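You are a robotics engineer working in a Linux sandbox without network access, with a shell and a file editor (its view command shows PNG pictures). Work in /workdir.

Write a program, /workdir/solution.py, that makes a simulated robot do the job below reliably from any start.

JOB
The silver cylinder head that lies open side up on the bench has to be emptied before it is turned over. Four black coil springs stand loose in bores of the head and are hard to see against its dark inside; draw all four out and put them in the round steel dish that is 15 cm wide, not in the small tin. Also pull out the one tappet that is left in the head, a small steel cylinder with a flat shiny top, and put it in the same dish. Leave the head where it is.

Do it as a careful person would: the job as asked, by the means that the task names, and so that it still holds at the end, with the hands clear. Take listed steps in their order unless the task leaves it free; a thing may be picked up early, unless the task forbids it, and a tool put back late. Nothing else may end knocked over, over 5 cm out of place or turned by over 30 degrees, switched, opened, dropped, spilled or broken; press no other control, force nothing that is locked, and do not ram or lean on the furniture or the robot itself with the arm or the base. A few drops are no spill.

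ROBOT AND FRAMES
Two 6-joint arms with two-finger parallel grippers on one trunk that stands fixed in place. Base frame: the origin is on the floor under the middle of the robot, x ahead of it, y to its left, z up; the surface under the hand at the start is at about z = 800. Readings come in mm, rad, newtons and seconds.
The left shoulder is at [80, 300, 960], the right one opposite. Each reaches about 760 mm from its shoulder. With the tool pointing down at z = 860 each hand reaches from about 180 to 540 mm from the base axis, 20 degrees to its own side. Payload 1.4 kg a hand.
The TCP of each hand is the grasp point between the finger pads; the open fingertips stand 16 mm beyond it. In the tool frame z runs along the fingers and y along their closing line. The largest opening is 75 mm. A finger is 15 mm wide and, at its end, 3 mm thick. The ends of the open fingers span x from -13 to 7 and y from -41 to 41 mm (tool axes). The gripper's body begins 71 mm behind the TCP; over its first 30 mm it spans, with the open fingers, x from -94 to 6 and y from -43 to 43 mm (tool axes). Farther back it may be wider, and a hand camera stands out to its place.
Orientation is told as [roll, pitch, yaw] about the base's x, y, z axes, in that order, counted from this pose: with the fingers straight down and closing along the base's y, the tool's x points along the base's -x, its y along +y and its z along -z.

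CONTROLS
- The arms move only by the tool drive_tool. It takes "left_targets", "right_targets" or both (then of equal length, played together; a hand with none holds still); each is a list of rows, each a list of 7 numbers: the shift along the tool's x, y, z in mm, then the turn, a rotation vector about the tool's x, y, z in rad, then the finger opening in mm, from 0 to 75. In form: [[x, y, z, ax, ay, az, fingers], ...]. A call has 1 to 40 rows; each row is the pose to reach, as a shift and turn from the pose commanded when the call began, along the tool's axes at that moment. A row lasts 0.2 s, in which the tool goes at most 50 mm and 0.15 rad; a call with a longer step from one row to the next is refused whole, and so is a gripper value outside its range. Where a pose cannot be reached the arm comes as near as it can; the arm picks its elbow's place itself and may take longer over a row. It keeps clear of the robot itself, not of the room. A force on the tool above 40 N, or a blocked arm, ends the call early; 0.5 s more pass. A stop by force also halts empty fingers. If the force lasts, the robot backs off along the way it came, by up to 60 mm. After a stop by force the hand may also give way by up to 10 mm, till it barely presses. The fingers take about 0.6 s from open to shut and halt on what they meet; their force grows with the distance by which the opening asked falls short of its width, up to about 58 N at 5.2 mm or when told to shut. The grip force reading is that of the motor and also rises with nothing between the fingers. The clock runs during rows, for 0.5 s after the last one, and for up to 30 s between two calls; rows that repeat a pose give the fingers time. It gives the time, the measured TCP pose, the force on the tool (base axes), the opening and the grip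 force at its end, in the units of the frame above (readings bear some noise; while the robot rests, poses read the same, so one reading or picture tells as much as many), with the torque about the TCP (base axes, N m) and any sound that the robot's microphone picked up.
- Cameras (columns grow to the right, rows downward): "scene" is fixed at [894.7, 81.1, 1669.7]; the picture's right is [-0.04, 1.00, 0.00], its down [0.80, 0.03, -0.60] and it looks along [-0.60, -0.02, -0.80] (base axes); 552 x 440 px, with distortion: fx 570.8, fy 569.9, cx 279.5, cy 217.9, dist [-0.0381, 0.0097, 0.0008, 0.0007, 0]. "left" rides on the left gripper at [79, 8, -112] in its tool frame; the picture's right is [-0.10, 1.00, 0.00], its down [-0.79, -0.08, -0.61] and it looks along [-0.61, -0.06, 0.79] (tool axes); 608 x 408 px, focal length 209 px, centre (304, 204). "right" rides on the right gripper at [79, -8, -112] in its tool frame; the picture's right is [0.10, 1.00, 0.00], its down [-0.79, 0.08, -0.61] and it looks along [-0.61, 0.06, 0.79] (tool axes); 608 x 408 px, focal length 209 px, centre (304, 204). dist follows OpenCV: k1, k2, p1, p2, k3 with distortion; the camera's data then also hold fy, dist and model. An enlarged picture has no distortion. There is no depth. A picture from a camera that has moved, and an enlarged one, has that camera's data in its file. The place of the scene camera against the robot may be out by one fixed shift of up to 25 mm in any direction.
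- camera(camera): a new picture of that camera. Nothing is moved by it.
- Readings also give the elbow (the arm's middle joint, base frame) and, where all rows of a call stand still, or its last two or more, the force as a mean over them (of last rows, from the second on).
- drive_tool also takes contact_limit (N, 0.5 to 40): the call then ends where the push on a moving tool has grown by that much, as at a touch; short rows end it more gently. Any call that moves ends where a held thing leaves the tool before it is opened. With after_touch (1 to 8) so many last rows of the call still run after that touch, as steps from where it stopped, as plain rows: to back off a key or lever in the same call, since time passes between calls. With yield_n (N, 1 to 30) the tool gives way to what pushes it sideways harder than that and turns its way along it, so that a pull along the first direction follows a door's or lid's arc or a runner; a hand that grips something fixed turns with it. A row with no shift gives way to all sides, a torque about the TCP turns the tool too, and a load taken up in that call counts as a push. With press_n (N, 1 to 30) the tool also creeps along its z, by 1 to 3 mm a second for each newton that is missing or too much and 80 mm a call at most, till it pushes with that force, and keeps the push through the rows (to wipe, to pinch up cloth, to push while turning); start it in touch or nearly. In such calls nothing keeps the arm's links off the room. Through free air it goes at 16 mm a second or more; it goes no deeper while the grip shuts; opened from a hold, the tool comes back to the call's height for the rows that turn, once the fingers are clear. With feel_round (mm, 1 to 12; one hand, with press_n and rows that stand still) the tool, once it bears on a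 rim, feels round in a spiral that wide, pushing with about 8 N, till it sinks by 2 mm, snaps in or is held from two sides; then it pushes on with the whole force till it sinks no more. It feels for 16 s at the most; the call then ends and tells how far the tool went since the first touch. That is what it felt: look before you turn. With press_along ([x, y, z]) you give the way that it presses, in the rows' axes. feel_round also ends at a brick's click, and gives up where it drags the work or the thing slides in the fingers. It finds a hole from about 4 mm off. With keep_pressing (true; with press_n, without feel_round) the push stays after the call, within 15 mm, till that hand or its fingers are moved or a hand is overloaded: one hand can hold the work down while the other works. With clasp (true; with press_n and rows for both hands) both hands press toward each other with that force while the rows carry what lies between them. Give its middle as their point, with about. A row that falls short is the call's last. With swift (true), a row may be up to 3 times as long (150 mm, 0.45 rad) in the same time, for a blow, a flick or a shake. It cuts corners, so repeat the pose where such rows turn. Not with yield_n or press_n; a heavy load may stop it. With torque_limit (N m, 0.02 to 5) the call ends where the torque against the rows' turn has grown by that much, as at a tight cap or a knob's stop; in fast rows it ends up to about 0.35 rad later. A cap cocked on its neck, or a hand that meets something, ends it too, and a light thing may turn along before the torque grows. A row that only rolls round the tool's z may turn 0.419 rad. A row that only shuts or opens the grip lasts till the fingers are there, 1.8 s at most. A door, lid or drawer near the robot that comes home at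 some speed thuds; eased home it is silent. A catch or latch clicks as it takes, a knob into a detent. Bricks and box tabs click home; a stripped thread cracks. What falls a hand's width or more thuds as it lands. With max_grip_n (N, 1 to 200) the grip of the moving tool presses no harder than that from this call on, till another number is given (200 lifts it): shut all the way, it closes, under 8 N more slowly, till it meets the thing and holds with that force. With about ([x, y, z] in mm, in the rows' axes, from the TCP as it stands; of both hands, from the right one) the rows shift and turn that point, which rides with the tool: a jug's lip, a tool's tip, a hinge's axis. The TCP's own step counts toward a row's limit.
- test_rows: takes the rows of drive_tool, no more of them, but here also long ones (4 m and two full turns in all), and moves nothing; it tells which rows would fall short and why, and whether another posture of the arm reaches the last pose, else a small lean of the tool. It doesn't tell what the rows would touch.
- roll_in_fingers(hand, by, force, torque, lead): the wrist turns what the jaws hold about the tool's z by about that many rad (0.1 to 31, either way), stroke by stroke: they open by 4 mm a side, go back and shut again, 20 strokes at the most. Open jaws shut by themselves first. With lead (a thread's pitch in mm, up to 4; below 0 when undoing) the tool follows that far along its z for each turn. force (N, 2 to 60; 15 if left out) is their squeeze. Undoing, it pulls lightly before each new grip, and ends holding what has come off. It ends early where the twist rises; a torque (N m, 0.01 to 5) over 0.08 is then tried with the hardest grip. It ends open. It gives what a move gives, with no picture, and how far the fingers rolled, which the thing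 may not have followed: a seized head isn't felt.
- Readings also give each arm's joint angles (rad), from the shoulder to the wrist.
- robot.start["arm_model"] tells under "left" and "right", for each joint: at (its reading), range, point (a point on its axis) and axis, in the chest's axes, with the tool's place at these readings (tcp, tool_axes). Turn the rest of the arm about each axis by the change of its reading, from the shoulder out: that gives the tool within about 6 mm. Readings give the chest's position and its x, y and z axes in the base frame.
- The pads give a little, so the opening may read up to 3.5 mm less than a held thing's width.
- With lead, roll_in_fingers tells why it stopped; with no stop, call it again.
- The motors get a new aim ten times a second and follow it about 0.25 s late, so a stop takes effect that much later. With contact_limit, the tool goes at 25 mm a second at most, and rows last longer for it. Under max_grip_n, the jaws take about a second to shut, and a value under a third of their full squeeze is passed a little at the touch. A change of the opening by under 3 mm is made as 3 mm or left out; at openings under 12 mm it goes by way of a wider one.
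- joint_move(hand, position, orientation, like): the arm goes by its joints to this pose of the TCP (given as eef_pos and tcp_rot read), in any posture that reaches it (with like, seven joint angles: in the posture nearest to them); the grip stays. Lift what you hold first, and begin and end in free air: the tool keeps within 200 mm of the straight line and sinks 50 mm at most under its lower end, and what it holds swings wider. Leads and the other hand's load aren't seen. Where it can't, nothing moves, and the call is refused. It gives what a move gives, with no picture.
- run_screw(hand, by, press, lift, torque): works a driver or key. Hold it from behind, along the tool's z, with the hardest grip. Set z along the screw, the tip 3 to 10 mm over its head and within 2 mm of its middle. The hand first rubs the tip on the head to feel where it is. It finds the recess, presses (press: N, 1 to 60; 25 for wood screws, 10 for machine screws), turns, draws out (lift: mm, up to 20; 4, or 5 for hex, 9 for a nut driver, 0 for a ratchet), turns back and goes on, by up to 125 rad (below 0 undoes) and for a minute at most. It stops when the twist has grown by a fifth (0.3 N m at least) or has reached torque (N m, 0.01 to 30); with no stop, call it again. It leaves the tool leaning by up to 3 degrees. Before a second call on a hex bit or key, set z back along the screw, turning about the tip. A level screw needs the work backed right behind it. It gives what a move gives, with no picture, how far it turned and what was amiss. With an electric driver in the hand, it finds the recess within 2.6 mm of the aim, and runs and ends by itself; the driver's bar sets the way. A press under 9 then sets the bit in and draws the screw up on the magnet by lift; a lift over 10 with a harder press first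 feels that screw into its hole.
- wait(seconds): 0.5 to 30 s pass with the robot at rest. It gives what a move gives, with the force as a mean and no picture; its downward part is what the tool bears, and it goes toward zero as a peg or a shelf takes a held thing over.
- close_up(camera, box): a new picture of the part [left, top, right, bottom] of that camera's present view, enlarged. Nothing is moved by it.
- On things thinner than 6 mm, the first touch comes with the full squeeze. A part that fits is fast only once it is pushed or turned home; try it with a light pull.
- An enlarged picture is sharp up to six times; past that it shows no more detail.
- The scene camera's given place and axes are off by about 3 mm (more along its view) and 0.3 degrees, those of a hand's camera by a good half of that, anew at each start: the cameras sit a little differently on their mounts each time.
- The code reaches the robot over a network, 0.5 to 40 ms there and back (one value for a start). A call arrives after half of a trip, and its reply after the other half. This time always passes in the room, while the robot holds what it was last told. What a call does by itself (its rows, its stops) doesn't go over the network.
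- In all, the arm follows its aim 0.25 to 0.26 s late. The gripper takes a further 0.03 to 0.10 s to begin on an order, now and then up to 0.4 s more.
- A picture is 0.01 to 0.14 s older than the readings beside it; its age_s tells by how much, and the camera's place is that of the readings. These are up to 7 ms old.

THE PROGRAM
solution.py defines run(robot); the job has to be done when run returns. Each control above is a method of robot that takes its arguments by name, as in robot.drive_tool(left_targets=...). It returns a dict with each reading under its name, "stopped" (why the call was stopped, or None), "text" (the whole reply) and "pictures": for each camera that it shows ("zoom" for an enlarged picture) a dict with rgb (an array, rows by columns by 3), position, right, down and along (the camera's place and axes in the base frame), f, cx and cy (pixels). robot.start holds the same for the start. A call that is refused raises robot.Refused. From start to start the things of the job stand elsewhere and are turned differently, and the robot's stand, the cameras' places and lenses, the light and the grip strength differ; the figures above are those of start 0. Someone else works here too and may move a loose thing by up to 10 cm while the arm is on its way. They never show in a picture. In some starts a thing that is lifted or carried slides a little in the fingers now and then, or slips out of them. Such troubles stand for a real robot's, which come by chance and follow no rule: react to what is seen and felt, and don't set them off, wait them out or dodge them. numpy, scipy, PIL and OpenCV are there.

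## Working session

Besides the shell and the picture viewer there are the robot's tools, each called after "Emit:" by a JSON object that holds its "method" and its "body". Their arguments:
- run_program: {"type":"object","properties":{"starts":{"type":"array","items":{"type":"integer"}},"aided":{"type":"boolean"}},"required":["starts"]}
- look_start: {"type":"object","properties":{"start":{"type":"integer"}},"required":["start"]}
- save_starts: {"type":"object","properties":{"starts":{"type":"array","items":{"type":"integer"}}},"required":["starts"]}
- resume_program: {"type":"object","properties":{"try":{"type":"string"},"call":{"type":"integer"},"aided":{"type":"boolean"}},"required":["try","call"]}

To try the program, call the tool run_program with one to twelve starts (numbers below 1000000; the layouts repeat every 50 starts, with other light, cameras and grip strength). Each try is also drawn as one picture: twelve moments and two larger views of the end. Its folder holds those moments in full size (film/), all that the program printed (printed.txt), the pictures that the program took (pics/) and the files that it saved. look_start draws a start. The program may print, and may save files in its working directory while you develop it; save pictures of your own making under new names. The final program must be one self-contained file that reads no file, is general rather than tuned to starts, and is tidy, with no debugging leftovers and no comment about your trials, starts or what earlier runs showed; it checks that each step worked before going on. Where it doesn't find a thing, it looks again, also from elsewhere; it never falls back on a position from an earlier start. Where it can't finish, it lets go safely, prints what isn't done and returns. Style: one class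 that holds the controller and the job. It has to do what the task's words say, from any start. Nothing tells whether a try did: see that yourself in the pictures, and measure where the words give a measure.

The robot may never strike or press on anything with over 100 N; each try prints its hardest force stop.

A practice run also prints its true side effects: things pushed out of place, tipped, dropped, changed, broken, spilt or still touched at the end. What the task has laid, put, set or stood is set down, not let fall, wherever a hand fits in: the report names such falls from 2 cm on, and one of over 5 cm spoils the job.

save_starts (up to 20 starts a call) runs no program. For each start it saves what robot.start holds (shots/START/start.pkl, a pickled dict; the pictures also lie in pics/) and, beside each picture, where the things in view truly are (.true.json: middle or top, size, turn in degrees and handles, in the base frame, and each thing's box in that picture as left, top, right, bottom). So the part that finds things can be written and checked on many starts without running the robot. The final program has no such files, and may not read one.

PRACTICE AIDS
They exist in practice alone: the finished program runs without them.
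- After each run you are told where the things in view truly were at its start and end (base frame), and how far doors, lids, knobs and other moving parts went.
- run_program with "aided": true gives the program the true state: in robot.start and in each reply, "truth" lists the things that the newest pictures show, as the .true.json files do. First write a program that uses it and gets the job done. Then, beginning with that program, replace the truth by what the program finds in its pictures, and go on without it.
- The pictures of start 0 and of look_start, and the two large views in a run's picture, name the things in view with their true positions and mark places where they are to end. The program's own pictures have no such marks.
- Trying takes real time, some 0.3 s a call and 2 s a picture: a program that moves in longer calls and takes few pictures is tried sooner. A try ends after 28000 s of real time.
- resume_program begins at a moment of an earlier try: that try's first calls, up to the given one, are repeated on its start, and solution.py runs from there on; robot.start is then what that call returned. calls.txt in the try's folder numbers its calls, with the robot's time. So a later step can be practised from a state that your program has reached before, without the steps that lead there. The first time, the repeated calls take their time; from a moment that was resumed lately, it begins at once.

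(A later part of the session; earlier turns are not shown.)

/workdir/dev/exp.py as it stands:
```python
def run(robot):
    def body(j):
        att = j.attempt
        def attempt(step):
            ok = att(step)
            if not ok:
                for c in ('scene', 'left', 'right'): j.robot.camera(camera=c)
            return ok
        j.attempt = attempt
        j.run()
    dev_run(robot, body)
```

```bash
cd /workdir; cat dev/mk.sh; wc -l dev/core.py; sed -n 1,420p dev/core.py
```

```text
cd /workdir; cat dev/core.py dev/wrap.py ${1:-dev/exp.py} > solution.py; python3 -m py_compile solution.py
1071 dev/core.py
from types import SimpleNamespace

import cv2
import numpy as np
from scipy.spatial.distance import cdist
from scipy.spatial.transform import Rotation

UP = np.array([0., 0., 1.])
TOOL_DOWN = np.diag([-1., 1., -1.])
BENCH_Z = 800.
PLAN_STEP = 3.
PLAN = np.stack(np.meshgrid(np.arange(250, 950, PLAN_STEP), np.arange(-650, 650, PLAN_STEP), [0.], indexing="ij"),
                -1)[:, :, 0]

# The head's own frame: z = 0 is its gasket face, y runs along the first row of bores.
GASKET_Z = BENCH_Z + 130.
SADDLES = (-175.1, -87.55, 0., 87.55, 177.1)
ROWS = (0., 97.6)
SCALLOP = ((-33.2, 6), (-33.2, 21), (-37.8, 38), (-37.8, 49.5), (-33.2, 66), (-33.2, 81.5))
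BORES = [np.array([x, y + d, 0.]) for x in ROWS for y in SADDLES[:4] for d in (26.3, 61.3)]
BORE_TOP, BORE_FLOOR = -22., -35.
# draw and take: how far the right and the left fingers reach over their ends of the part.
SPRING = SimpleNamespace(name="spring", count=4, radius=11.4, length=43., draw=14., take=21., opening=31.)
TAPPET = SimpleNamespace(name="tappet", count=1, radius=13.9, length=24., draw=9., take=15., opening=34.)
COIL_PITCH = 6.7
FINGERTIP = np.array([6.5, 0., 16.])

DISH_RADIUS, DISH_FLOOR_RADIUS, DISH_RIM_Z, DISH_DEPTH = 74., 62., BENCH_Z + 42., 28.5
# Where the parts are stood in the dish, in their order: away from the shoulder and across.
SPOTS = ((31., -21.), (31., 21.), (-2., -37.), (-2., 37.), (-22., 0.))

# Parts pass from hand to hand end to end, with the fingers crossed and the left camera facing the ceiling.
MEETING = np.array([490., 15., 1180.])
PASS_WAY = np.array([np.cos(1.7), np.sin(1.7), 0.])
LEFT_LEAN = np.cos(0.85) * np.cross(PASS_WAY, UP) + np.sin(0.85) * UP
RIGHT_LEAN = np.cross(PASS_WAY, LEFT_LEAN)
TAKE_TILT = 0.7
PASS_BOX = (179, 53, 429, 221)

REST = {"left": np.array([430., 260., 1100.]), "right": np.array([430., -260., 1100.])}
MOST_GRASPS, MOST_SETBACKS = 5, 10


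def unit(v):
    return v / (np.linalg.norm(v, axis=-1, keepdims=True) + 1e-12)


def turn(vector):
    return cv2.Rodrigues(np.asarray(vector, float))[0]


def turn_vector(matrix):
    return Rotation.from_matrix(matrix).as_rotvec()


def eased(count):
    shares = np.arange(1, count + 1) / count
    return shares - 0.3 * np.sin(2 * np.pi * shares) / (2 * np.pi)


def heading(azimuth):
    return np.stack([np.cos(azimuth), np.sin(azimuth), 0 * azimuth], -1)


def attitude(azimuth, tilt):
    """Tool axes with a level closing line and the fingers leaning out from straight down."""
    return turn(azimuth * UP) @ turn([0., -tilt, 0.]) @ TOOL_DOWN


def holding(way, lean, tilt):
    """Tool axes that point a part along way, if it was gripped with that tilt."""
    return np.column_stack([-lean, np.cross(lean, way), way]) @ turn([0., -tilt, 0.])


def giving_tilt(way):
    """The tilt of a part that points along way in tool axes, as far as the right arm can make up for it."""
    return np.clip(np.arctan2(way[0], way[2]), 0.3, 1.2)


# ---------------------------------------------------------------- pictures

def make_view(picture):
    axes = np.array([picture["right"], picture["down"], picture["along"]]).T
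    rgb = np.asarray(picture["rgb"])
    grey = cv2.GaussianBlur(rgb.astype(np.float32).mean(2), (0, 0), 0.5)
    free = np.zeros(grey.shape, np.uint8)
    free[2:-2, 2:-2] = 1
    return SimpleNamespace(rgb=rgb, grey=grey, free=free, f=picture["f"],
                           centre=np.array([picture["cx"], picture["cy"]]) - 0.5,
                           size=np.array(grey.shape[::-1]),
                           position=np.array(picture["position"], float),
                           axes=Rotation.from_matrix(axes).as_matrix())


def pixels(view, in_camera):
    return in_camera[..., :2] / np.maximum(in_camera[..., 2:], 1.) * view.f + view.centre


def project(view, points):
    return pixels(view, (points - view.position) @ view.axes)


def sample(image, at, border=0.):
    flat = np.ascontiguousarray(at.reshape(-1, at.shape[-2], 2), np.float32)
    values = cv2.remap(image, flat, None, cv2.INTER_LINEAR, borderValue=border)
    return values.reshape(at.shape[:-1] + image.shape[2:])


def hand_hulls(opening):
    """Corner points of the two fingers and of the gripper's body, in tool axes."""
    finger = np.array([[6.5, 0, 16], [-6, 0, 16], [6.5, 3, 16], [-6, 3, 16], [6.5, 0, -60],
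                       [6.5, 25, -55], [-70, 25, -55], [-70, 0, -60]]) + [0, opening / 2, 0]
    body = np.array([[x, y, z] for x in (-94, 8) for y in (-62, 62) for z in (-56, -80)], float)
    return finger, finger * [1, -1, 1], body


def hide_hand(view, position, axes, opening, margin=0.04):
    for hull in hand_hulls(opening):
        at = np.clip(project(view, position + hull @ axes.T), -5000, 5000)
        outline = cv2.convexHull(at.astype(np.int32))
        cv2.fillConvexPoly(view.free, outline, 0)
        cv2.polylines(view.free, [outline], True, 0, max(1, int(view.f * margin)))


def find_edges(view, at, normal, reach, signed):
    """Offset and strength of the best edge along each normal; signed: bright to dark only."""
    steps = np.arange(-reach - 1, reach + 1.01, 0.25)
    line = at[:, None] + normal[:, None] * steps[:, None]
    if signed:
        profile = sample(view.grey, line)
        step = profile[:, :-8] - profile[:, 8:]
    else:
        profile = sample(view.rgb, line).astype(np.float32)
        step = np.abs(profile[:, :-8] - profile[:, 8:]).mean(2)
    steps, row = steps[4:-4], np.arange(len(at))
    best = np.clip(np.argmax(step * (1 - 0.4 * (steps / reach) ** 2), 1), 1, len(steps) - 2)
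    for _ in range(2):
        climb = 1 * (step[row, best + 1] > step[row, best]) - (step[row, best - 1] > step[row, best])
        best = np.clip(best + climb, 1, len(steps) - 2)
    before, peak, after = (step[row, best + k] for k in (-1, 0, 1))
    shift = np.clip((before - after) / np.minimum(2 * (before - 2 * peak + after), -1e-3), -1, 1)
    return steps[best] + 0.25 * shift, peak


def fit_outline(view, outline, guess, spread, reaches, signed=True, contrast=50.):
    """Fit the parameters of outline(x) -> (points, tangents, outward) in camera axes to edges.

    Returns the parameters, the summed weight of the edges that agree, and their share."""
    x, spread, bloom = np.array(guess, float), np.array(spread, float), 0.
    for reach in reaches:
        points, tangent, outward = outline(x)
        at = pixels(view, points)
        normal = unit((pixels(view, points + 0.5 * tangent) - at)[:, ::-1] * [1, -1])
        across = ((pixels(view, points + outward) - at) * normal).sum(1)
        normal *= np.sign(across)[:, None]
        seen = (points[:, 2] > 30) & (sample(view.free, at[None])[0] > 0)
        if seen.sum() < 12:
            return x, 0., 0.
        at, normal = at[seen], normal[seen]
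        offset, strength = find_edges(view, at, normal, reach, signed)
        worth = np.clip(strength / contrast - 0.3, 0, 1)
        worth *= np.clip(2.3 * np.abs(across[seen]), 0.2, 1)
        slopes = [((pixels(view, outline(x + d)[0][seen]) - at) * normal).sum(1) * 100
                  for d in np.diag(spread / 100)]
        slopes = np.column_stack(slopes + [np.full(len(at), 0.3 * signed)])
        pull = np.r_[(x - guess) / spread, 0.]
        change = np.r_[np.zeros(len(x)), bloom]
        for _ in range(5):
            weight = worth / (1 + ((offset - slopes @ change) / (0.35 * reach)) ** 2) ** 2
            weighted = slopes.T * weight
            change = np.linalg.solve(weighted @ slopes + np.eye(len(pull)), weighted @ offset - pull)
        x, bloom = x + change[:-1] * spread, change[-1]
    return x, weight.sum(), weight.mean()


def seen_from(view, axes, origin):
    return view.axes.T @ axes, view.axes.T @ (origin - view.position)


def fit_pose(view, edges, axes, origin, spread, reaches, **options):
    """Refine a thing's pose in camera axes by its edges; spread: turns of the camera, shifts of the thing."""
    points, tangent, outward = (part @ axes.T for part in edges)

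    def outline(x):
        turned = turn(x[:3]).T
        return (points + origin + axes @ x[3:]) @ turned, tangent @ turned, outward @ turned

    x, support, share = fit_outline(view, outline, np.zeros(6), spread, reaches, **options)
    return SimpleNamespace(axes=turn(x[:3]) @ axes, origin=turn(x[:3]) @ (origin + axes @ x[3:]),
                           support=support, share=share)


def from_above(view, image, height, border):
    """The image spread out over the plan of the bench, as if all of it lay at one height."""
    return sample(image, project(view, PLAN + height * UP), border)


# ---------------------------------------------------------------- the head

def head_edges():
    """Points on the edges of the bright gasket face and saddles, with the way to the dark side."""
    edges = []

    def line(start, end, dark, spacing):
        start, end = np.array(start, float), np.array(end, float)
        count = max(1, int(np.linalg.norm(end - start) / spacing))
        edges.extend((start + (end - start) * (k + 0.5) / count, dark) for k in range(count))

    def hole(x, y):
        for angle in np.arange(8) * np.pi / 4:
            out = np.array([np.cos(angle), np.sin(angle)])
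            edges.append(([x, y] + 3.1 * out, -out))

    for y in SADDLES:
        for row in ROWS:
            for side in (-1, 1):
                hole(row + side * 18.85, y)
                line((row + side * 24.5, y - 6), (row + side * 24.5, y + 6), (side, 0), 3)
                for face in (-1, 1):
                    line((row + side * 14, y + face * 6.8), (row + side * 24, y + face * 6.8), (0, face), 3)
    for y in SADDLES[1:4] + (187.1,):
        hole(-42, y)
        hole(149.4, y)
    for y in SADDLES[:4]:
        for (x0, y0), (x1, y1) in zip(SCALLOP, SCALLOP[1:]):
            line((x0, y + y0), (x1, y + y1), unit(np.array([y1 - y0, x0 - x1])), 6)
        line((141.65, y + 6), (141.65, y + 81), (-1, 0), 7)
    line((-25, 189.2), (135, 189.2), (0, -1), 7)
    line((20, -184.9), (78, -184.9), (0, 1), 7)
    points, dark = (np.pad(np.array(column, float), ((0, 0), (0, 1))) for column in zip(*edges))
    return points, np.cross(UP, dark), dark


def head_patches():
    """Points of the head's top that are bright (weight above 0) or dark (below 0)."""
    rim = [(x, y) for x in (-38.5, 146) for y in np.arange(-180, 190, 9)]
    rim += [(x, y) for y in (-190, 194) for x in np.arange(-30, 141, 9)]
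    posts = [(row + x, y + d) for y in SADDLES for row in ROWS for x in (-22, -15, 15, 22) for d in (-4, 4)]
    dark = [(x, y + d) for y in SADDLES[:4] for d in np.arange(18, 72, 10.5)
            for x in (-25, -12, 22, 35, 48, 61, 74, 122, 132)]
    dark += [(x, y) for y in SADDLES for x in (36, 48, 60)]
    weights = np.repeat([1., 1.2, -1.], [len(rim), len(posts), len(dark)])
    return np.pad(np.array(rim + posts + dark, float), ((0, 0), (0, 1))), weights


def head_posts():
    """Upright posts (x, y, top, radius) that stand for the head's rim, saddles and plug tubes."""
    rim = [(x, y, 0, 6.5) for y in np.arange(-190, 196, 4)
           for x in (np.interp(y % SADDLES[3], *np.transpose(SCALLOP)[::-1]) - 6.5, 148.2)]
    rim += [(x, y, 0, 6.5) for y in (-191.4, 195.7) for x in np.arange(-38, 148, 4)]
    saddles = [(row + x, y + d, -np.sqrt(max(12.5 ** 2 - (abs(x) + 3) ** 2, 0)), 3)
               for row in ROWS for y in SADDLES for x in np.linspace(-21.5, 21.5, 15) for d in (-3.8, 3.8)]
    return np.array(rim + saddles + [(48.4, y, 0, 14.7) for y in (-131, -43.7, 43.7, 131)])


HEAD_EDGES, HEAD_PATCHES, HEAD_POSTS = head_edges(), head_patches(), head_posts()


def whiteness(view):
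    least = view.rgb.min(2).astype(np.float32)
    white = np.clip((least - 45) / max(0.7 * np.percentile(least, 98) - 45, 20), 0, 1).astype(np.float32)
    white[view.free == 0] = 0.3
    return white


def head_guesses(view, axes, origin, spread):
    """The most head-like poses (in camera axes) round a prior one, by a narrowing random search."""
    points, weights = HEAD_PATCHES
    in_camera = points @ axes.T + origin
    at = pixels(view, in_camera)
    near = (in_camera[:, 2] > 30) & (at > -40).all(1) & (at < view.size + 40).all(1)
    points, weights = points[near].astype(np.float32), weights[near]
    if min((weights > 0).sum(), (weights < 0).sum()) < 20:
        return []
    weights = weights / np.where(weights > 0, weights[weights > 0].sum(), -weights[weights < 0].sum())
    white, random = whiteness(view), np.random.default_rng(0)
    changes = random.normal(size=(6000, 6)) * spread
    for blur, scatter, keep in ((4, .35, 150), (2.5, .2, 100), (1.5, .1, 60), (1, .05, 40), (1, 0, 8)):
        turns = Rotation.from_rotvec(changes[:, :3]).as_matrix()
        all_axes = turns @ axes
        origins = np.einsum("nij,nj->ni", turns, origin + changes[:, 3:] @ axes.T)
        at = pixels(view, points @ all_axes.transpose(0, 2, 1).astype(np.float32)
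                    + origins[:, None].astype(np.float32))
        score = sample(cv2.GaussianBlur(white, (0, 0), blur), at, 0.3) @ weights
        best = np.argsort(0.002 * ((changes / spread) ** 2).sum(1) - score)[:keep]
        children = np.repeat(changes[best], 3000 // keep, 0)
        changes = np.vstack([changes[best], children + random.normal(size=children.shape) * spread * scatter])
    return list(zip(all_axes[best], origins[best]))


def locate_head(view, axes, origin, slack):
    """The head's pose in camera axes, if it is within about slack of a pose in the base frame."""
    prior, spread = seen_from(view, axes, origin), [0.1] * 3 + [15] * 3
    guesses = [prior] + head_guesses(view, *prior, np.repeat([slack / 200, slack], 3))
    best = max((fit_pose(view, HEAD_EDGES, *guess, spread, (7, 5, 3.5, 2.5, 2, 2)) for guess in guesses),
               key=lambda fit: fit.support)
    return fit_pose(view, HEAD_EDGES, best.axes, best.origin, spread, (2.5, 2, 2, 1.5, 1.5))


def head_places(view):
    """The likeliest poses of the head anywhere on the bench."""
    points, weights = HEAD_PATCHES
    white = cv2.GaussianBlur(from_above(view, whiteness(view), GASKET_Z, 0.3) - 0.3, (0, 0), 1.5)
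    places = []
    for yaw in np.arange(72) * np.pi / 36:
        axes, kernel = turn(yaw * UP), np.zeros((181, 181), np.float32)
        cells = 90 + np.round(points @ axes.T / PLAN_STEP).astype(int)
        np.add.at(kernel, (cells[:, 0], cells[:, 1]), weights)
        score = cv2.filter2D(white, -1, kernel, borderType=cv2.BORDER_CONSTANT)
        places.append((score.max(), axes, PLAN.reshape(-1, 3)[score.argmax()] + GASKET_Z * UP))
    return [place[1:] for place in sorted(places, key=lambda place: -place[0])[:6]]


def bore_looks(view, axes, origin, bore):
    """How grey a bore's mouth is and how bright the place of a tappet's top, against the gasket face."""
    def colours(points):
        return sample(view.rgb.astype(np.float32), project(view, origin + points[None] @ axes.T), (np.nan,) * 3)[0]

    points, weights = HEAD_PATCHES
    face = np.nanmedian(colours(points[weights > 0]), 0)
    rings = [radius * heading(np.arange(2 * radius) * np.pi / radius) + bore for radius in (3, 6, 9, 12)]
    mouth = colours(np.vstack(rings) + BORE_TOP * UP) / face
    top = colours(np.vstack(rings[:3]) + (BORE_FLOOR + TAPPET.length) * UP) / face
    return np.percentile(mouth @ [-1, 0, 2], 70), np.percentile(top[:, 0], 25)


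def stance(part, bore, offset=np.zeros(3), axis=UP, spare=0.):
    """How a part stands at a bore: shifted from its seat, leaning, and in need of some spare opening."""
    middle = bore + (BORE_FLOOR + part.length / 2) * UP + offset
    spine = middle + np.linspace(0, part.length / 2, 4)[:, None] * axis + part.radius * np.hypot(*axis[:2]) * UP
    return SimpleNamespace(part=part, middle=middle, axis=axis, opening=part.opening + spare,
                           posts=np.column_stack([spine, np.full(4, part.radius)]))


def spring_stances(bore):
    """A spring either stands in its bore or leans on the bore's lip."""
    ways = heading(np.arange(24) * np.pi / 12)
    return [stance(SPRING, bore, offset) for offset in [np.zeros(3), *(2 * ways[::6])]] + [
        stance(SPRING, bore, 8.5 * way + 2.5 * UP, np.sin(lean) * way + np.cos(lean) * UP)
        for way in ways for lean in (0.55, 0.75, 0.95, 1.15)]


def coil_scores(view, axes, origin, stances):
    """How well the picture shows coils on the near side of a spring in each of the stances."""
    grey = cv2.GaussianBlur(np.log(view.grey + 15), (0, 0), 0.8)
    slope = np.dstack(np.gradient(grey)[::-1]) * (view.grey < 0.6 * np.percentile(view.grey, 90))[..., None]
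    slope /= np.hypot(np.linalg.norm(slope, axis=2, keepdims=True), 0.04)
    stripes = np.clip(grey - cv2.GaussianBlur(grey, (0, 0), 6), -0.3, 0.3)
    height, angle = np.meshgrid(np.arange(-8., 22), np.arange(-1.4, 1.41, 0.1))
    wave = np.exp(1j * (2 * np.pi * height / COIL_PITCH - angle))
    scores = []
    for guess in stances:
        side = unit(np.cross(guess.axis, (view.position - origin) @ axes - guess.middle))
        frame = np.array([np.cross(side, guess.axis), side, guess.axis]) @ axes.T
        at, onward = (project(view, origin + axes @ guess.middle
                              + (10.5 * heading(angle + step) + (height + step)[..., None] * UP) @ frame)
                      for step in (0, 0.01))
        wire, seen = unit(onward - at), sample(slope, at)
        across, along = (seen * wire[..., ::-1]) @ [1, -1], (seen * wire).sum(2)
        scores.append((np.abs(across) - 2.5 * np.abs(along)).mean() + 2.5 * abs((sample(stripes, at) * wave).mean()))
    return scores


# ---------------------------------------------------------------- the dish

def clear_of_rim(floor, camera, margin):
    """Which points of the floor show to a camera; both are given from the rim's middle."""
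    sight = floor + (camera - floor) * DISH_DEPTH / (camera[2] + DISH_DEPTH)
    return np.linalg.norm(sight, axis=-1) < DISH_RADIUS - margin


def dish_edges(camera):
    """The rim, and as much of the floor's edge as shows from a camera at this offset from the rim's middle."""
    out = heading(np.arange(90) * np.pi / 45)
    floor = DISH_FLOOR_RADIUS * out - DISH_DEPTH * UP
    shown = clear_of_rim(floor, camera, 2)
    outward = np.vstack([out, out[shown]])
    return np.vstack([DISH_RADIUS * out, floor[shown]]), np.cross(UP, outward), outward


def locate_dish(view, middle, pitch):
    """The dish's pose in camera axes, if it shows at middle to a camera that is off by about that pitch."""
    ray = middle - view.position
    lean = turn(pitch * unit(np.cross(ray, UP)))
    offset = lean @ ray * ray[2] / (lean @ ray)[2]
    reach = max(8 * view.f / np.linalg.norm(offset), 3)
    axes = (lean @ view.axes).T
    return fit_pose(view, dish_edges(-offset), axes, axes @ offset, [0.03] * 3 + [15, 15, 3],
                    np.geomspace(reach, 2, 7), signed=False, contrast=20.)


def dish_places(view):
    """The likeliest places for the rim's middle anywhere on the bench."""
    grey = np.where(view.free > 0, np.log(view.grey + 20), np.nan).astype(np.float32)
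    along_x, along_y = np.gradient(from_above(view, grey, DISH_RIM_Z, np.nan))
    slope = np.nan_to_num(along_x + 1j * along_y)
    doubled = slope ** 2 / (np.abs(slope) ** 2 + 0.06 ** 2)
    offset = PLAN_STEP * (np.arange(-30, 31)[:, None] + 1j * np.arange(-30, 31))
    ring = np.exp(2j * np.angle(offset) - ((np.abs(offset) - DISH_RADIUS + 3) / 8) ** 2)
    score = sum(cv2.filter2D(part(doubled), -1, part(ring), borderType=cv2.BORDER_CONSTANT)
                for part in (np.real, np.imag))
    peaks = np.flatnonzero(score == cv2.dilate(score, np.ones((9, 9))))
    return PLAN.reshape(-1, 3)[peaks[np.argsort(-score.flat[peaks])[:5]]] + DISH_RIM_Z * UP


def covered_area(view, dish):
    """How many square mm of the dish's smooth floor are hidden by things with sharp detail."""
    plan = np.stack(np.meshgrid(*[np.arange(-60, 60, 0.5)] * 2, [-DISH_DEPTH]), -1)[:, :, 0]
    floor = np.log(sample(view.grey, project(view, dish + plan)) + 20)
    sharp = np.abs(cv2.GaussianBlur(floor, (0, 0), 1) - cv2.GaussianBlur(floor, (0, 0), 3)) > 0.05
    sharp &= clear_of_rim(plan, view.position - dish, 7)
    sharp &= np.linalg.norm(plan[..., :2], axis=2) < DISH_FLOOR_RADIUS - 7
    filled = cv2.morphologyEx(sharp.astype(np.uint8), cv2.MORPH_CLOSE, np.ones((13, 13)))
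    return cv2.morphologyEx(filled, cv2.MORPH_OPEN, np.ones((7, 7))).sum() / 4


# ---------------------------------------------------------------- the fingers and what they hold

def finger_points(opening):
    """Points on both faces of both fingers, in tool axes."""
```

```bash
cd /workdir; sed -n 420,760p dev/core.py
```

```text
    """Points on both faces of both fingers, in tool axes."""
    z = np.arange(16, -31, -2.)
    back = np.interp(z, [-30, -18, -6, 6, 14, 16], [-45.5, -35.8, -26.2, -15.9, -6.5, -4.5])
    thickness = np.interp(z, [-28, -20, -8, 4, 16], [14.8, 11.5, 7, 5, 3])
    return np.vstack([np.column_stack([x, side * (opening / 2 + face), z])
                      for x in np.linspace(back, 6.5, 6) for side in (-1, 1) for face in (0 * z, thickness)])


def clearance(points, posts):
    """How far the points stay from the posts when they are lowered to their places."""
    gaps = cdist(points[:, :2], posts[:, :2]) - posts[:, 3]
    return np.maximum(gaps, points[:, 2:] - posts[:, 2]).min(initial=np.inf)


def finger_outline(opening):
    """The outline of the fingers' ends as their own camera sees it, with the way into the fingers."""
    outer = np.array([[6.5, 3.0, 15], [6.5, 3.9, 10], [6.5, 5.0, 4], [6.5, 6.0, -2], [6.5, 7.0, -8],
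                      [6.5, 8.9, -14], [6.5, 11.5, -20], [6.5, 14.8, -28]])
    end = np.array([[6.5, 0.4, 16], [6.5, 2.2, 16]])
    tip = np.array([[5.5, -0.1, 16], [-3.5, -0.1, 16]])
    inner = np.array([[-6.5, 0, 14], [-15.9, 0.3, 6], [-26.2, 0.8, -6], [-35.8, 1.3, -18], [-45.5, 1.8, -30]])
    parts = []
    for corners, inward, count in ((outer, (0, -1, 0), 4), (end, (0, 0, -1), 3),
                                   (tip, (0, 1, 0), 6), (inner, (0, 1, 0), 6)):
        for a, b in zip(corners, corners[1:]):
            parts += [(a + (b - a) * (k + 0.5) / count + [0, opening / 2, 0], unit(b - a), inward)
                      for k in range(count)]
    one = np.array(parts, float)
    return np.vstack([one, one * [1, -1, 1]]).transpose(1, 0, 2)


def rays(view, at):
    return np.concatenate([(at - view.centre) / view.f, np.ones_like(at[..., :1])], -1) @ view.axes.T


def change_between(view, empty):
    """How much each pixel differs from the empty view, allowing for exposure and for a drift of the camera."""
    now, before = (np.log(cv2.GaussianBlur(v.rgb.astype(np.float32), (0, 0), 1.) + 20) for v in (view, empty))
    now -= np.median(now - before, axis=(0, 1))
    room = view.position + 1200 * rays(view, np.stack(np.meshgrid(*map(np.arange, view.size)), -1).astype(float))
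    drifted, near = sample(before, np.clip(project(empty, room), 0, empty.size - 1)), np.ones((5, 5))
    return np.min([np.maximum(now - cv2.dilate(image, near), cv2.erode(image, near) - now).max(2)
                   for image in (before, drifted)], 0)


def narrowest(points):
    """The least width of nearly upright points, their middle and lower end, and the ways across and along them."""
    hull = cv2.convexHull(points.astype(np.float32))[:, 0]
    angles = np.arange(-0.6, 0.61, 0.01)
    across = np.column_stack([np.cos(angles), -np.sin(angles)])
    across = across[np.argmin(np.ptp(hull @ across.T, axis=0))]
    along = np.array([-across[1], across[0]])
    width = np.ptp(hull @ across)
    return width, (hull @ across).min() + width / 2, (hull @ along).min(), across, along


def find_part_end(view, empty, part, end, axis):
    """The middle of the free end of a part that has come into the empty view near end."""
    foot = end + axis * ((view.position - end) @ axis)
    distance, ahead = np.linalg.norm(foot - view.position), unit(foot - view.position)
    side = np.cross(axis, ahead)
    grid = np.stack(np.meshgrid(np.arange(-62, 62, 0.2), np.arange(-45, 55, 0.2) + (end - foot) @ axis), -1)
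    change = sample(change_between(view, empty), project(view, foot + grid @ [side, axis]))
    mask = change > np.maximum(0.14, 0.35 * cv2.dilate(change, np.ones((9, 9))))
    mask = cv2.morphologyEx(mask.astype(np.uint8), cv2.MORPH_OPEN, np.ones((6, 6)))
    count, labels, stats, _ = cv2.connectedComponentsWithStats(cv2.dilate(mask, np.ones((15, 15))))
    if count < 2:
        return None
    points = grid[(labels == 1 + np.argmax(stats[1:, cv2.CC_STAT_AREA])) & (mask > 0)]
    heights = points[:, 1] - points[:, 1].min()
    ends = [narrowest(points[heights < min(length, 0.62 * part.length)]) for length in (27, 21, 16)]
    width, middle, tip, across, along = next(end for end in ends if end[0] < 1.15 * ends[-1][0])
    scale = np.hypot(2 * part.radius / width, part.radius / distance)
    tip *= scale + np.sign(tip) * part.radius / distance
    if not 0.75 < scale < 1.33:
        return None
    return view.position + ahead * distance * scale + (across * middle * scale + along * tip) @ [side, axis]


class HeadEmptier:
    """The right hand draws the parts out of the head; the left takes them over and stands them in the dish."""

    def __init__(self, robot):
        self.robot = robot
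        self.state = robot.start
        self.arms = {hand: self.make_arm(hand) for hand in ("left", "right")}
        self.head_axes = self.head_origin = self.dish = None
        self.in_bores = [None] * len(BORES)
        self.grasps = [[] for _ in BORES]
        self.hands_offset = np.zeros(3)
        self.due = [SPRING] * SPRING.count + [TAPPET] * TAPPET.count
        self.sent, self.stood, self.covered = None, 0, 0.
        self.setbacks = 0

    # ------------------------------------------------------------ kinematics

    def make_arm(self, hand):
        model, joints = self.state["arm_model"][hand], [0, 1, 3, 4, 5, 6]
        chest = np.array(self.state["chest position"])
        return SimpleNamespace(
            at=np.array(model["at"])[joints], limits=np.array(model["range"])[joints],
            points=np.array(model["point"])[joints] + chest, axes=unit(np.array(model["axis"])[joints]),
            tcp=np.array(model["tcp"]) + chest,
            tool=Rotation.from_matrix(np.array(model["tool_axes"]).T).as_matrix(),
            command=self.reading(hand), opening=75., load=None, camera=None,
            shift=np.zeros(3), twist=np.eye(3))

    def forward(self, hand, angles):
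        arm = self.arms[hand]
        rotation, offset, axes, points = np.eye(3), np.zeros(3), [], []
        for axis, point, angle in zip(arm.axes, arm.points, angles - arm.at):
            axes.append(rotation @ axis)
            points.append(rotation @ point + offset)
            joint = turn(axis * angle)
            offset = offset + rotation @ (point - joint @ point)
            rotation = rotation @ joint
        tcp = rotation @ arm.tcp + offset
        return tcp, rotation @ arm.tool, np.vstack([np.cross(axes, tcp - points).T, np.transpose(axes)])

    def inverse(self, hand, position, axes):
        """Joint angles for a pose and their least room to a limit; the room is below 0 if there are none."""
        arm, scale = self.arms[hand], np.repeat([1., 200.], 3)
        low, high = arm.limits.T
        low = np.maximum(low, [-9, -9, 0.5, -9, -9, -9])
        angles = np.array([self.bearing(hand, position), 0.8, 1.6, 0., 1.57, 0.])
        for _ in range(50):
            tcp, tool, slopes = self.forward(hand, angles)
            error = np.r_[position - tcp, turn_vector(axes @ tool.T)] * scale
            if np.linalg.norm(error) < 0.1:
                return angles, min((angles - low).min(), (high - angles).min())
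            slopes = slopes * scale[:, None]
            step = np.linalg.solve(slopes.T @ slopes + 25 * np.eye(6), slopes.T @ error)
            angles = np.clip(angles + step * min(1, 0.4 / np.abs(step).max()), low - 0.2, high + 0.2)
        return angles, -1.

    def bearing(self, hand, point):
        offset = point - self.arms[hand].points[0]
        return np.arctan2(offset[1], offset[0])

    def reaches(self, hand, axes, *positions):
        arm = self.arms[hand]
        return all(self.inverse(hand, position - arm.shift, arm.twist.T @ axes)[1] > 0.15 for position in positions)

    def within_reach(self, hand, position, axes):
        """The position, drawn back toward the shoulder as far as it takes to reach it."""
        nearer = (position - back * heading(self.bearing(hand, position)) for back in range(0, 120, 4))
        return next((place for place in nearer if self.reaches(hand, axes, place)), position)

    # ------------------------------------------------------------ motion

    def reading(self, hand):
        axes = Rotation.from_euler("xyz", self.state[hand + "_tcp_rot"]).as_matrix() @ TOOL_DOWN
        return np.array(self.state[hand + "_eef_pos"], float), axes

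    def pose(self, hand):
        """Where the tool truly is: the reading, corrected by what its camera last saw."""
        arm, (position, axes) = self.arms[hand], self.reading(hand)
        return position + arm.shift, arm.twist @ axes

    def play(self, hand, path):
        """Command a list of poses, and make sure that nothing was hit or lost on the way."""
        arm = self.arms[hand]
        for first in range(0, len(path), 40):
            poses, (origin, frame) = path[first:first + 40], arm.command
            rows = [[*map(float, np.r_[(position - origin) @ frame, turn_vector(frame.T @ axes)]), arm.opening]
                    for position, axes in poses]
            self.state = self.robot.drive_tool(**{hand + "_targets": rows})
            cut_short = self.state["stopped"] or "out of reach" in self.state["text"]
            arm.command = self.reading(hand) if cut_short else poses[-1]
            self.check_loads()
            if self.state["stopped"]:
                raise RuntimeError(self.state["stopped"])
            if cut_short:
                return

    def check_loads(self):
        for hand, arm in self.arms.items():
            if arm.load and self.state[hand + "_opening"] < arm.load.part.radius:
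                part, arm.load = arm.load.part, None
                raise RuntimeError(f"a {part.name} slipped out of the {hand} hand")

    def route(self, hand, position, axes):
        """Poses that lead the command to a pose by turning all joints evenly."""
        start, end = (self.inverse(hand, *pose)[0] for pose in (self.arms[hand].command, (position, axes)))
        count = 3 + int(max(np.abs(end - start).sum() / 0.16, np.abs(end - start).max() / 0.06))
        return [self.forward(hand, start + (end - start) * share)[:2] for share in eased(count)]

    def travel(self, hand, position, axes):
        arm = self.arms[hand]
        self.play(hand, self.route(hand, position - arm.shift, arm.twist.T @ axes))

    def move(self, hand, position, axes, pace=12.):
        """Lead the tool along a straight line, by about pace mm a row."""
        arm = self.arms[hand]
        origin, frame = arm.command
        self.nudge(hand, position - arm.shift - origin, turn_vector(arm.twist.T @ axes @ frame.T), pace)

    def nudge(self, hand, offset, swing=np.zeros(3), pace=12.):
        origin, frame = self.arms[hand].command
        count = 1 + int(1.3 * max(np.linalg.norm(offset), 250 * np.linalg.norm(swing)) / pace)
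        self.play(hand, [(origin + offset * share, turn(swing * share) @ frame) for share in eased(count)])

    def rise(self, hand, height):
        position, axes = self.pose(hand)
        self.nudge(hand, self.within_reach(hand, position + height * UP, axes) - position, pace=10.)

    def close_in(self, hand, miss, way, gap):
        """Step to gap short of the goal, but never back along way: the joints jump where they reverse."""
        self.nudge(hand, miss - way * min(gap, miss @ way), pace=7.)

    def fingertip(self, hand):
        position, axes = self.pose(hand)
        return position + axes @ FINGERTIP

    def set_fingers(self, hand, opening):
        arm = self.arms[hand]
        arm.opening = float(opening)
        self.play(hand, [arm.command] * 2)
        return self.state[hand + "_opening"]

    def grip(self, hand, part):
        """Shut the fingers; tells whether something as wide as the part is between them."""
        return -4.5 < self.set_fingers(hand, 0) - 2 * part.radius < 3

    def release(self, hand):
        arm = self.arms[hand]
        part, arm.load = arm.load.part, None
        self.set_fingers(hand, 2 * part.radius + 12)

    # ------------------------------------------------------------ looking

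    def settle(self):
        """Wait until the arms have come to rest, so that a picture and the readings agree."""
        def angles():
            return np.array([self.state[hand + "_joint angles"] for hand in self.arms])

        for _ in range(5):
            before = angles()
            self.state = self.robot.wait(seconds=0.5)
            if np.abs(angles() - before).max() < 0.004:
                break
        self.check_loads()

    def look(self, hand, box=None):
        self.settle()
        if box is None:
            view = make_view(self.robot.camera(camera=hand)["pictures"][hand])
        else:
            view = make_view(self.robot.close_up(camera=hand, box=[int(v) for v in box])["pictures"]["zoom"])
        arm, (position, axes) = self.arms[hand], self.reading(hand)
        view.in_tool = arm.camera or ((view.position - position) @ axes, axes.T @ view.axes)
        position, axes = self.pose(hand)
        view.position, view.axes = position + axes @ view.in_tool[0], axes @ view.in_tool[1]
        if arm.camera:
            hide_hand(view, position, axes, self.state[hand + "_opening"])
        return view

    def calibrate_camera(self, hand):
        """Find where the camera sits on its mount, from the outline of the fingers against the room."""
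        best, found = 0., None
        for tilt, azimuth in ((1.65, 0.3), (1.85, 0.), (1.4, 0.15)):
            self.travel(hand, REST[hand], attitude(azimuth, tilt))
            view = self.look(hand, (204, 140, 404, 274))
            points, tangent, inward = finger_outline(self.state[hand + "_opening"])
            place, axes = view.in_tool

            def outline(x):
                return (points - place - x) @ axes, tangent @ axes, inward @ axes

            offset, _, share = fit_outline(view, outline, np.zeros(3), [4.] * 3, (24, 16, 10, 6, 4, 3, 2.5))
            self.note("mount", hand, offset, share)
            if share >= best:
                best, found = share, (place + offset, axes)
            if share > 0.5:
                break
        self.arms[hand].camera = found

    def aim_camera(self, hand, target, height, swing=1.):
        """Bring the hand's camera to a height over target where the fingers do not hide it."""
        azimuth = swing * self.bearing(hand, target)
        for tilt in np.arange(0.3, 1.3, 0.05):
            axes = attitude(azimuth, tilt)
            position = (target + height * (UP - np.tan(tilt + 0.24) * heading(azimuth))
                        - axes @ self.arms[hand].camera[0])
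            if self.reaches(hand, axes, position):
                self.travel(hand, position, axes)
                return

    def look_closely(self, hand, points):
        """An enlarged picture that takes in the points, as far as the camera sees them."""
        place, axes = self.arms[hand].camera
        position, tool = self.pose(hand)
        lens = self.robot.start["pictures"][hand]
        size = np.array(np.shape(lens["rgb"])[1::-1])
        in_camera = ((points - position) @ tool - place) @ axes
        at = in_camera[:, :2] / np.maximum(in_camera[:, 2:], 1.) * lens["f"] + [lens["cx"], lens["cy"]]
        span = size * np.clip((np.ptp(at, axis=0) / size).max(), 0.2, 1)
        corner = np.clip((at.min(0) + at.max(0) - span) / 2, 0, size - span)
        return self.look(hand, np.r_[corner, corner + span])

    def anchor(self, hand, fit, height):
        """The pose of a level thing of known height; it corrects the readings of the hand that saw it."""
        arm, (position, axes) = self.arms[hand], self.reading(hand)
        camera = axes @ arm.camera[1]
        arm.twist = turn(np.cross(camera @ fit.axes[:, 2], UP))
        origin = position + arm.twist @ (axes @ arm.camera[0] + camera @ fit.origin)
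        arm.shift = (height - origin[2]) * UP
        self.note("anchor", hand, fit.support, fit.share, origin, np.degrees(turn_vector(arm.twist)))
        return arm.twist @ camera @ fit.axes, origin + arm.shift

    def on_head(self, points):
        return self.head_origin + points @ self.head_axes.T

    def sight_head(self, slack, least_share):
        """Find the head within about slack of where it was last seen, or anywhere in the picture."""
        view = self.look("right")
        places = [(self.head_axes, self.head_origin)] if slack else head_places(view)
        fit = max((locate_head(view, *place, slack or 10.) for place in places), key=lambda fit: fit.support)
        if fit.support < 35 or fit.share < least_share:
            self.note("no head", fit.support, fit.share)
            return False
        self.head_axes, self.head_origin = self.anchor("right", fit, GASKET_Z)
        return True

    def find_head(self):
        for x, y in ((560, -180), (470, -200), (680, -150), (560, 0), (560, -380)):
            self.aim_camera("right", np.array([x, y, GASKET_Z]), 260, 0.5)
            if self.sight_head(None, 0.28):
                return
        raise RuntimeError("the cylinder head is not to be seen")

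    def survey(self, side):
        """Look into the bores in one half of the head."""
        middle = np.array([48., 88. * side, -10.])
        self.aim_camera("right", self.on_head(middle - [15 * (self.setbacks % 3), 0, 0]), 190, 0.5)
        if not self.sight_head(10., 0.36):
            self.head_origin = None
            raise RuntimeError("the cylinder head is not where it was")
        corners = np.array([[x, y, 0] for x in (-85, 85) for y in (-95, 95)])
        view = self.look_closely("right", self.on_head(middle + corners))
        indices = [index for index, bore in enumerate(BORES) if bore[1] * side > 0]
```

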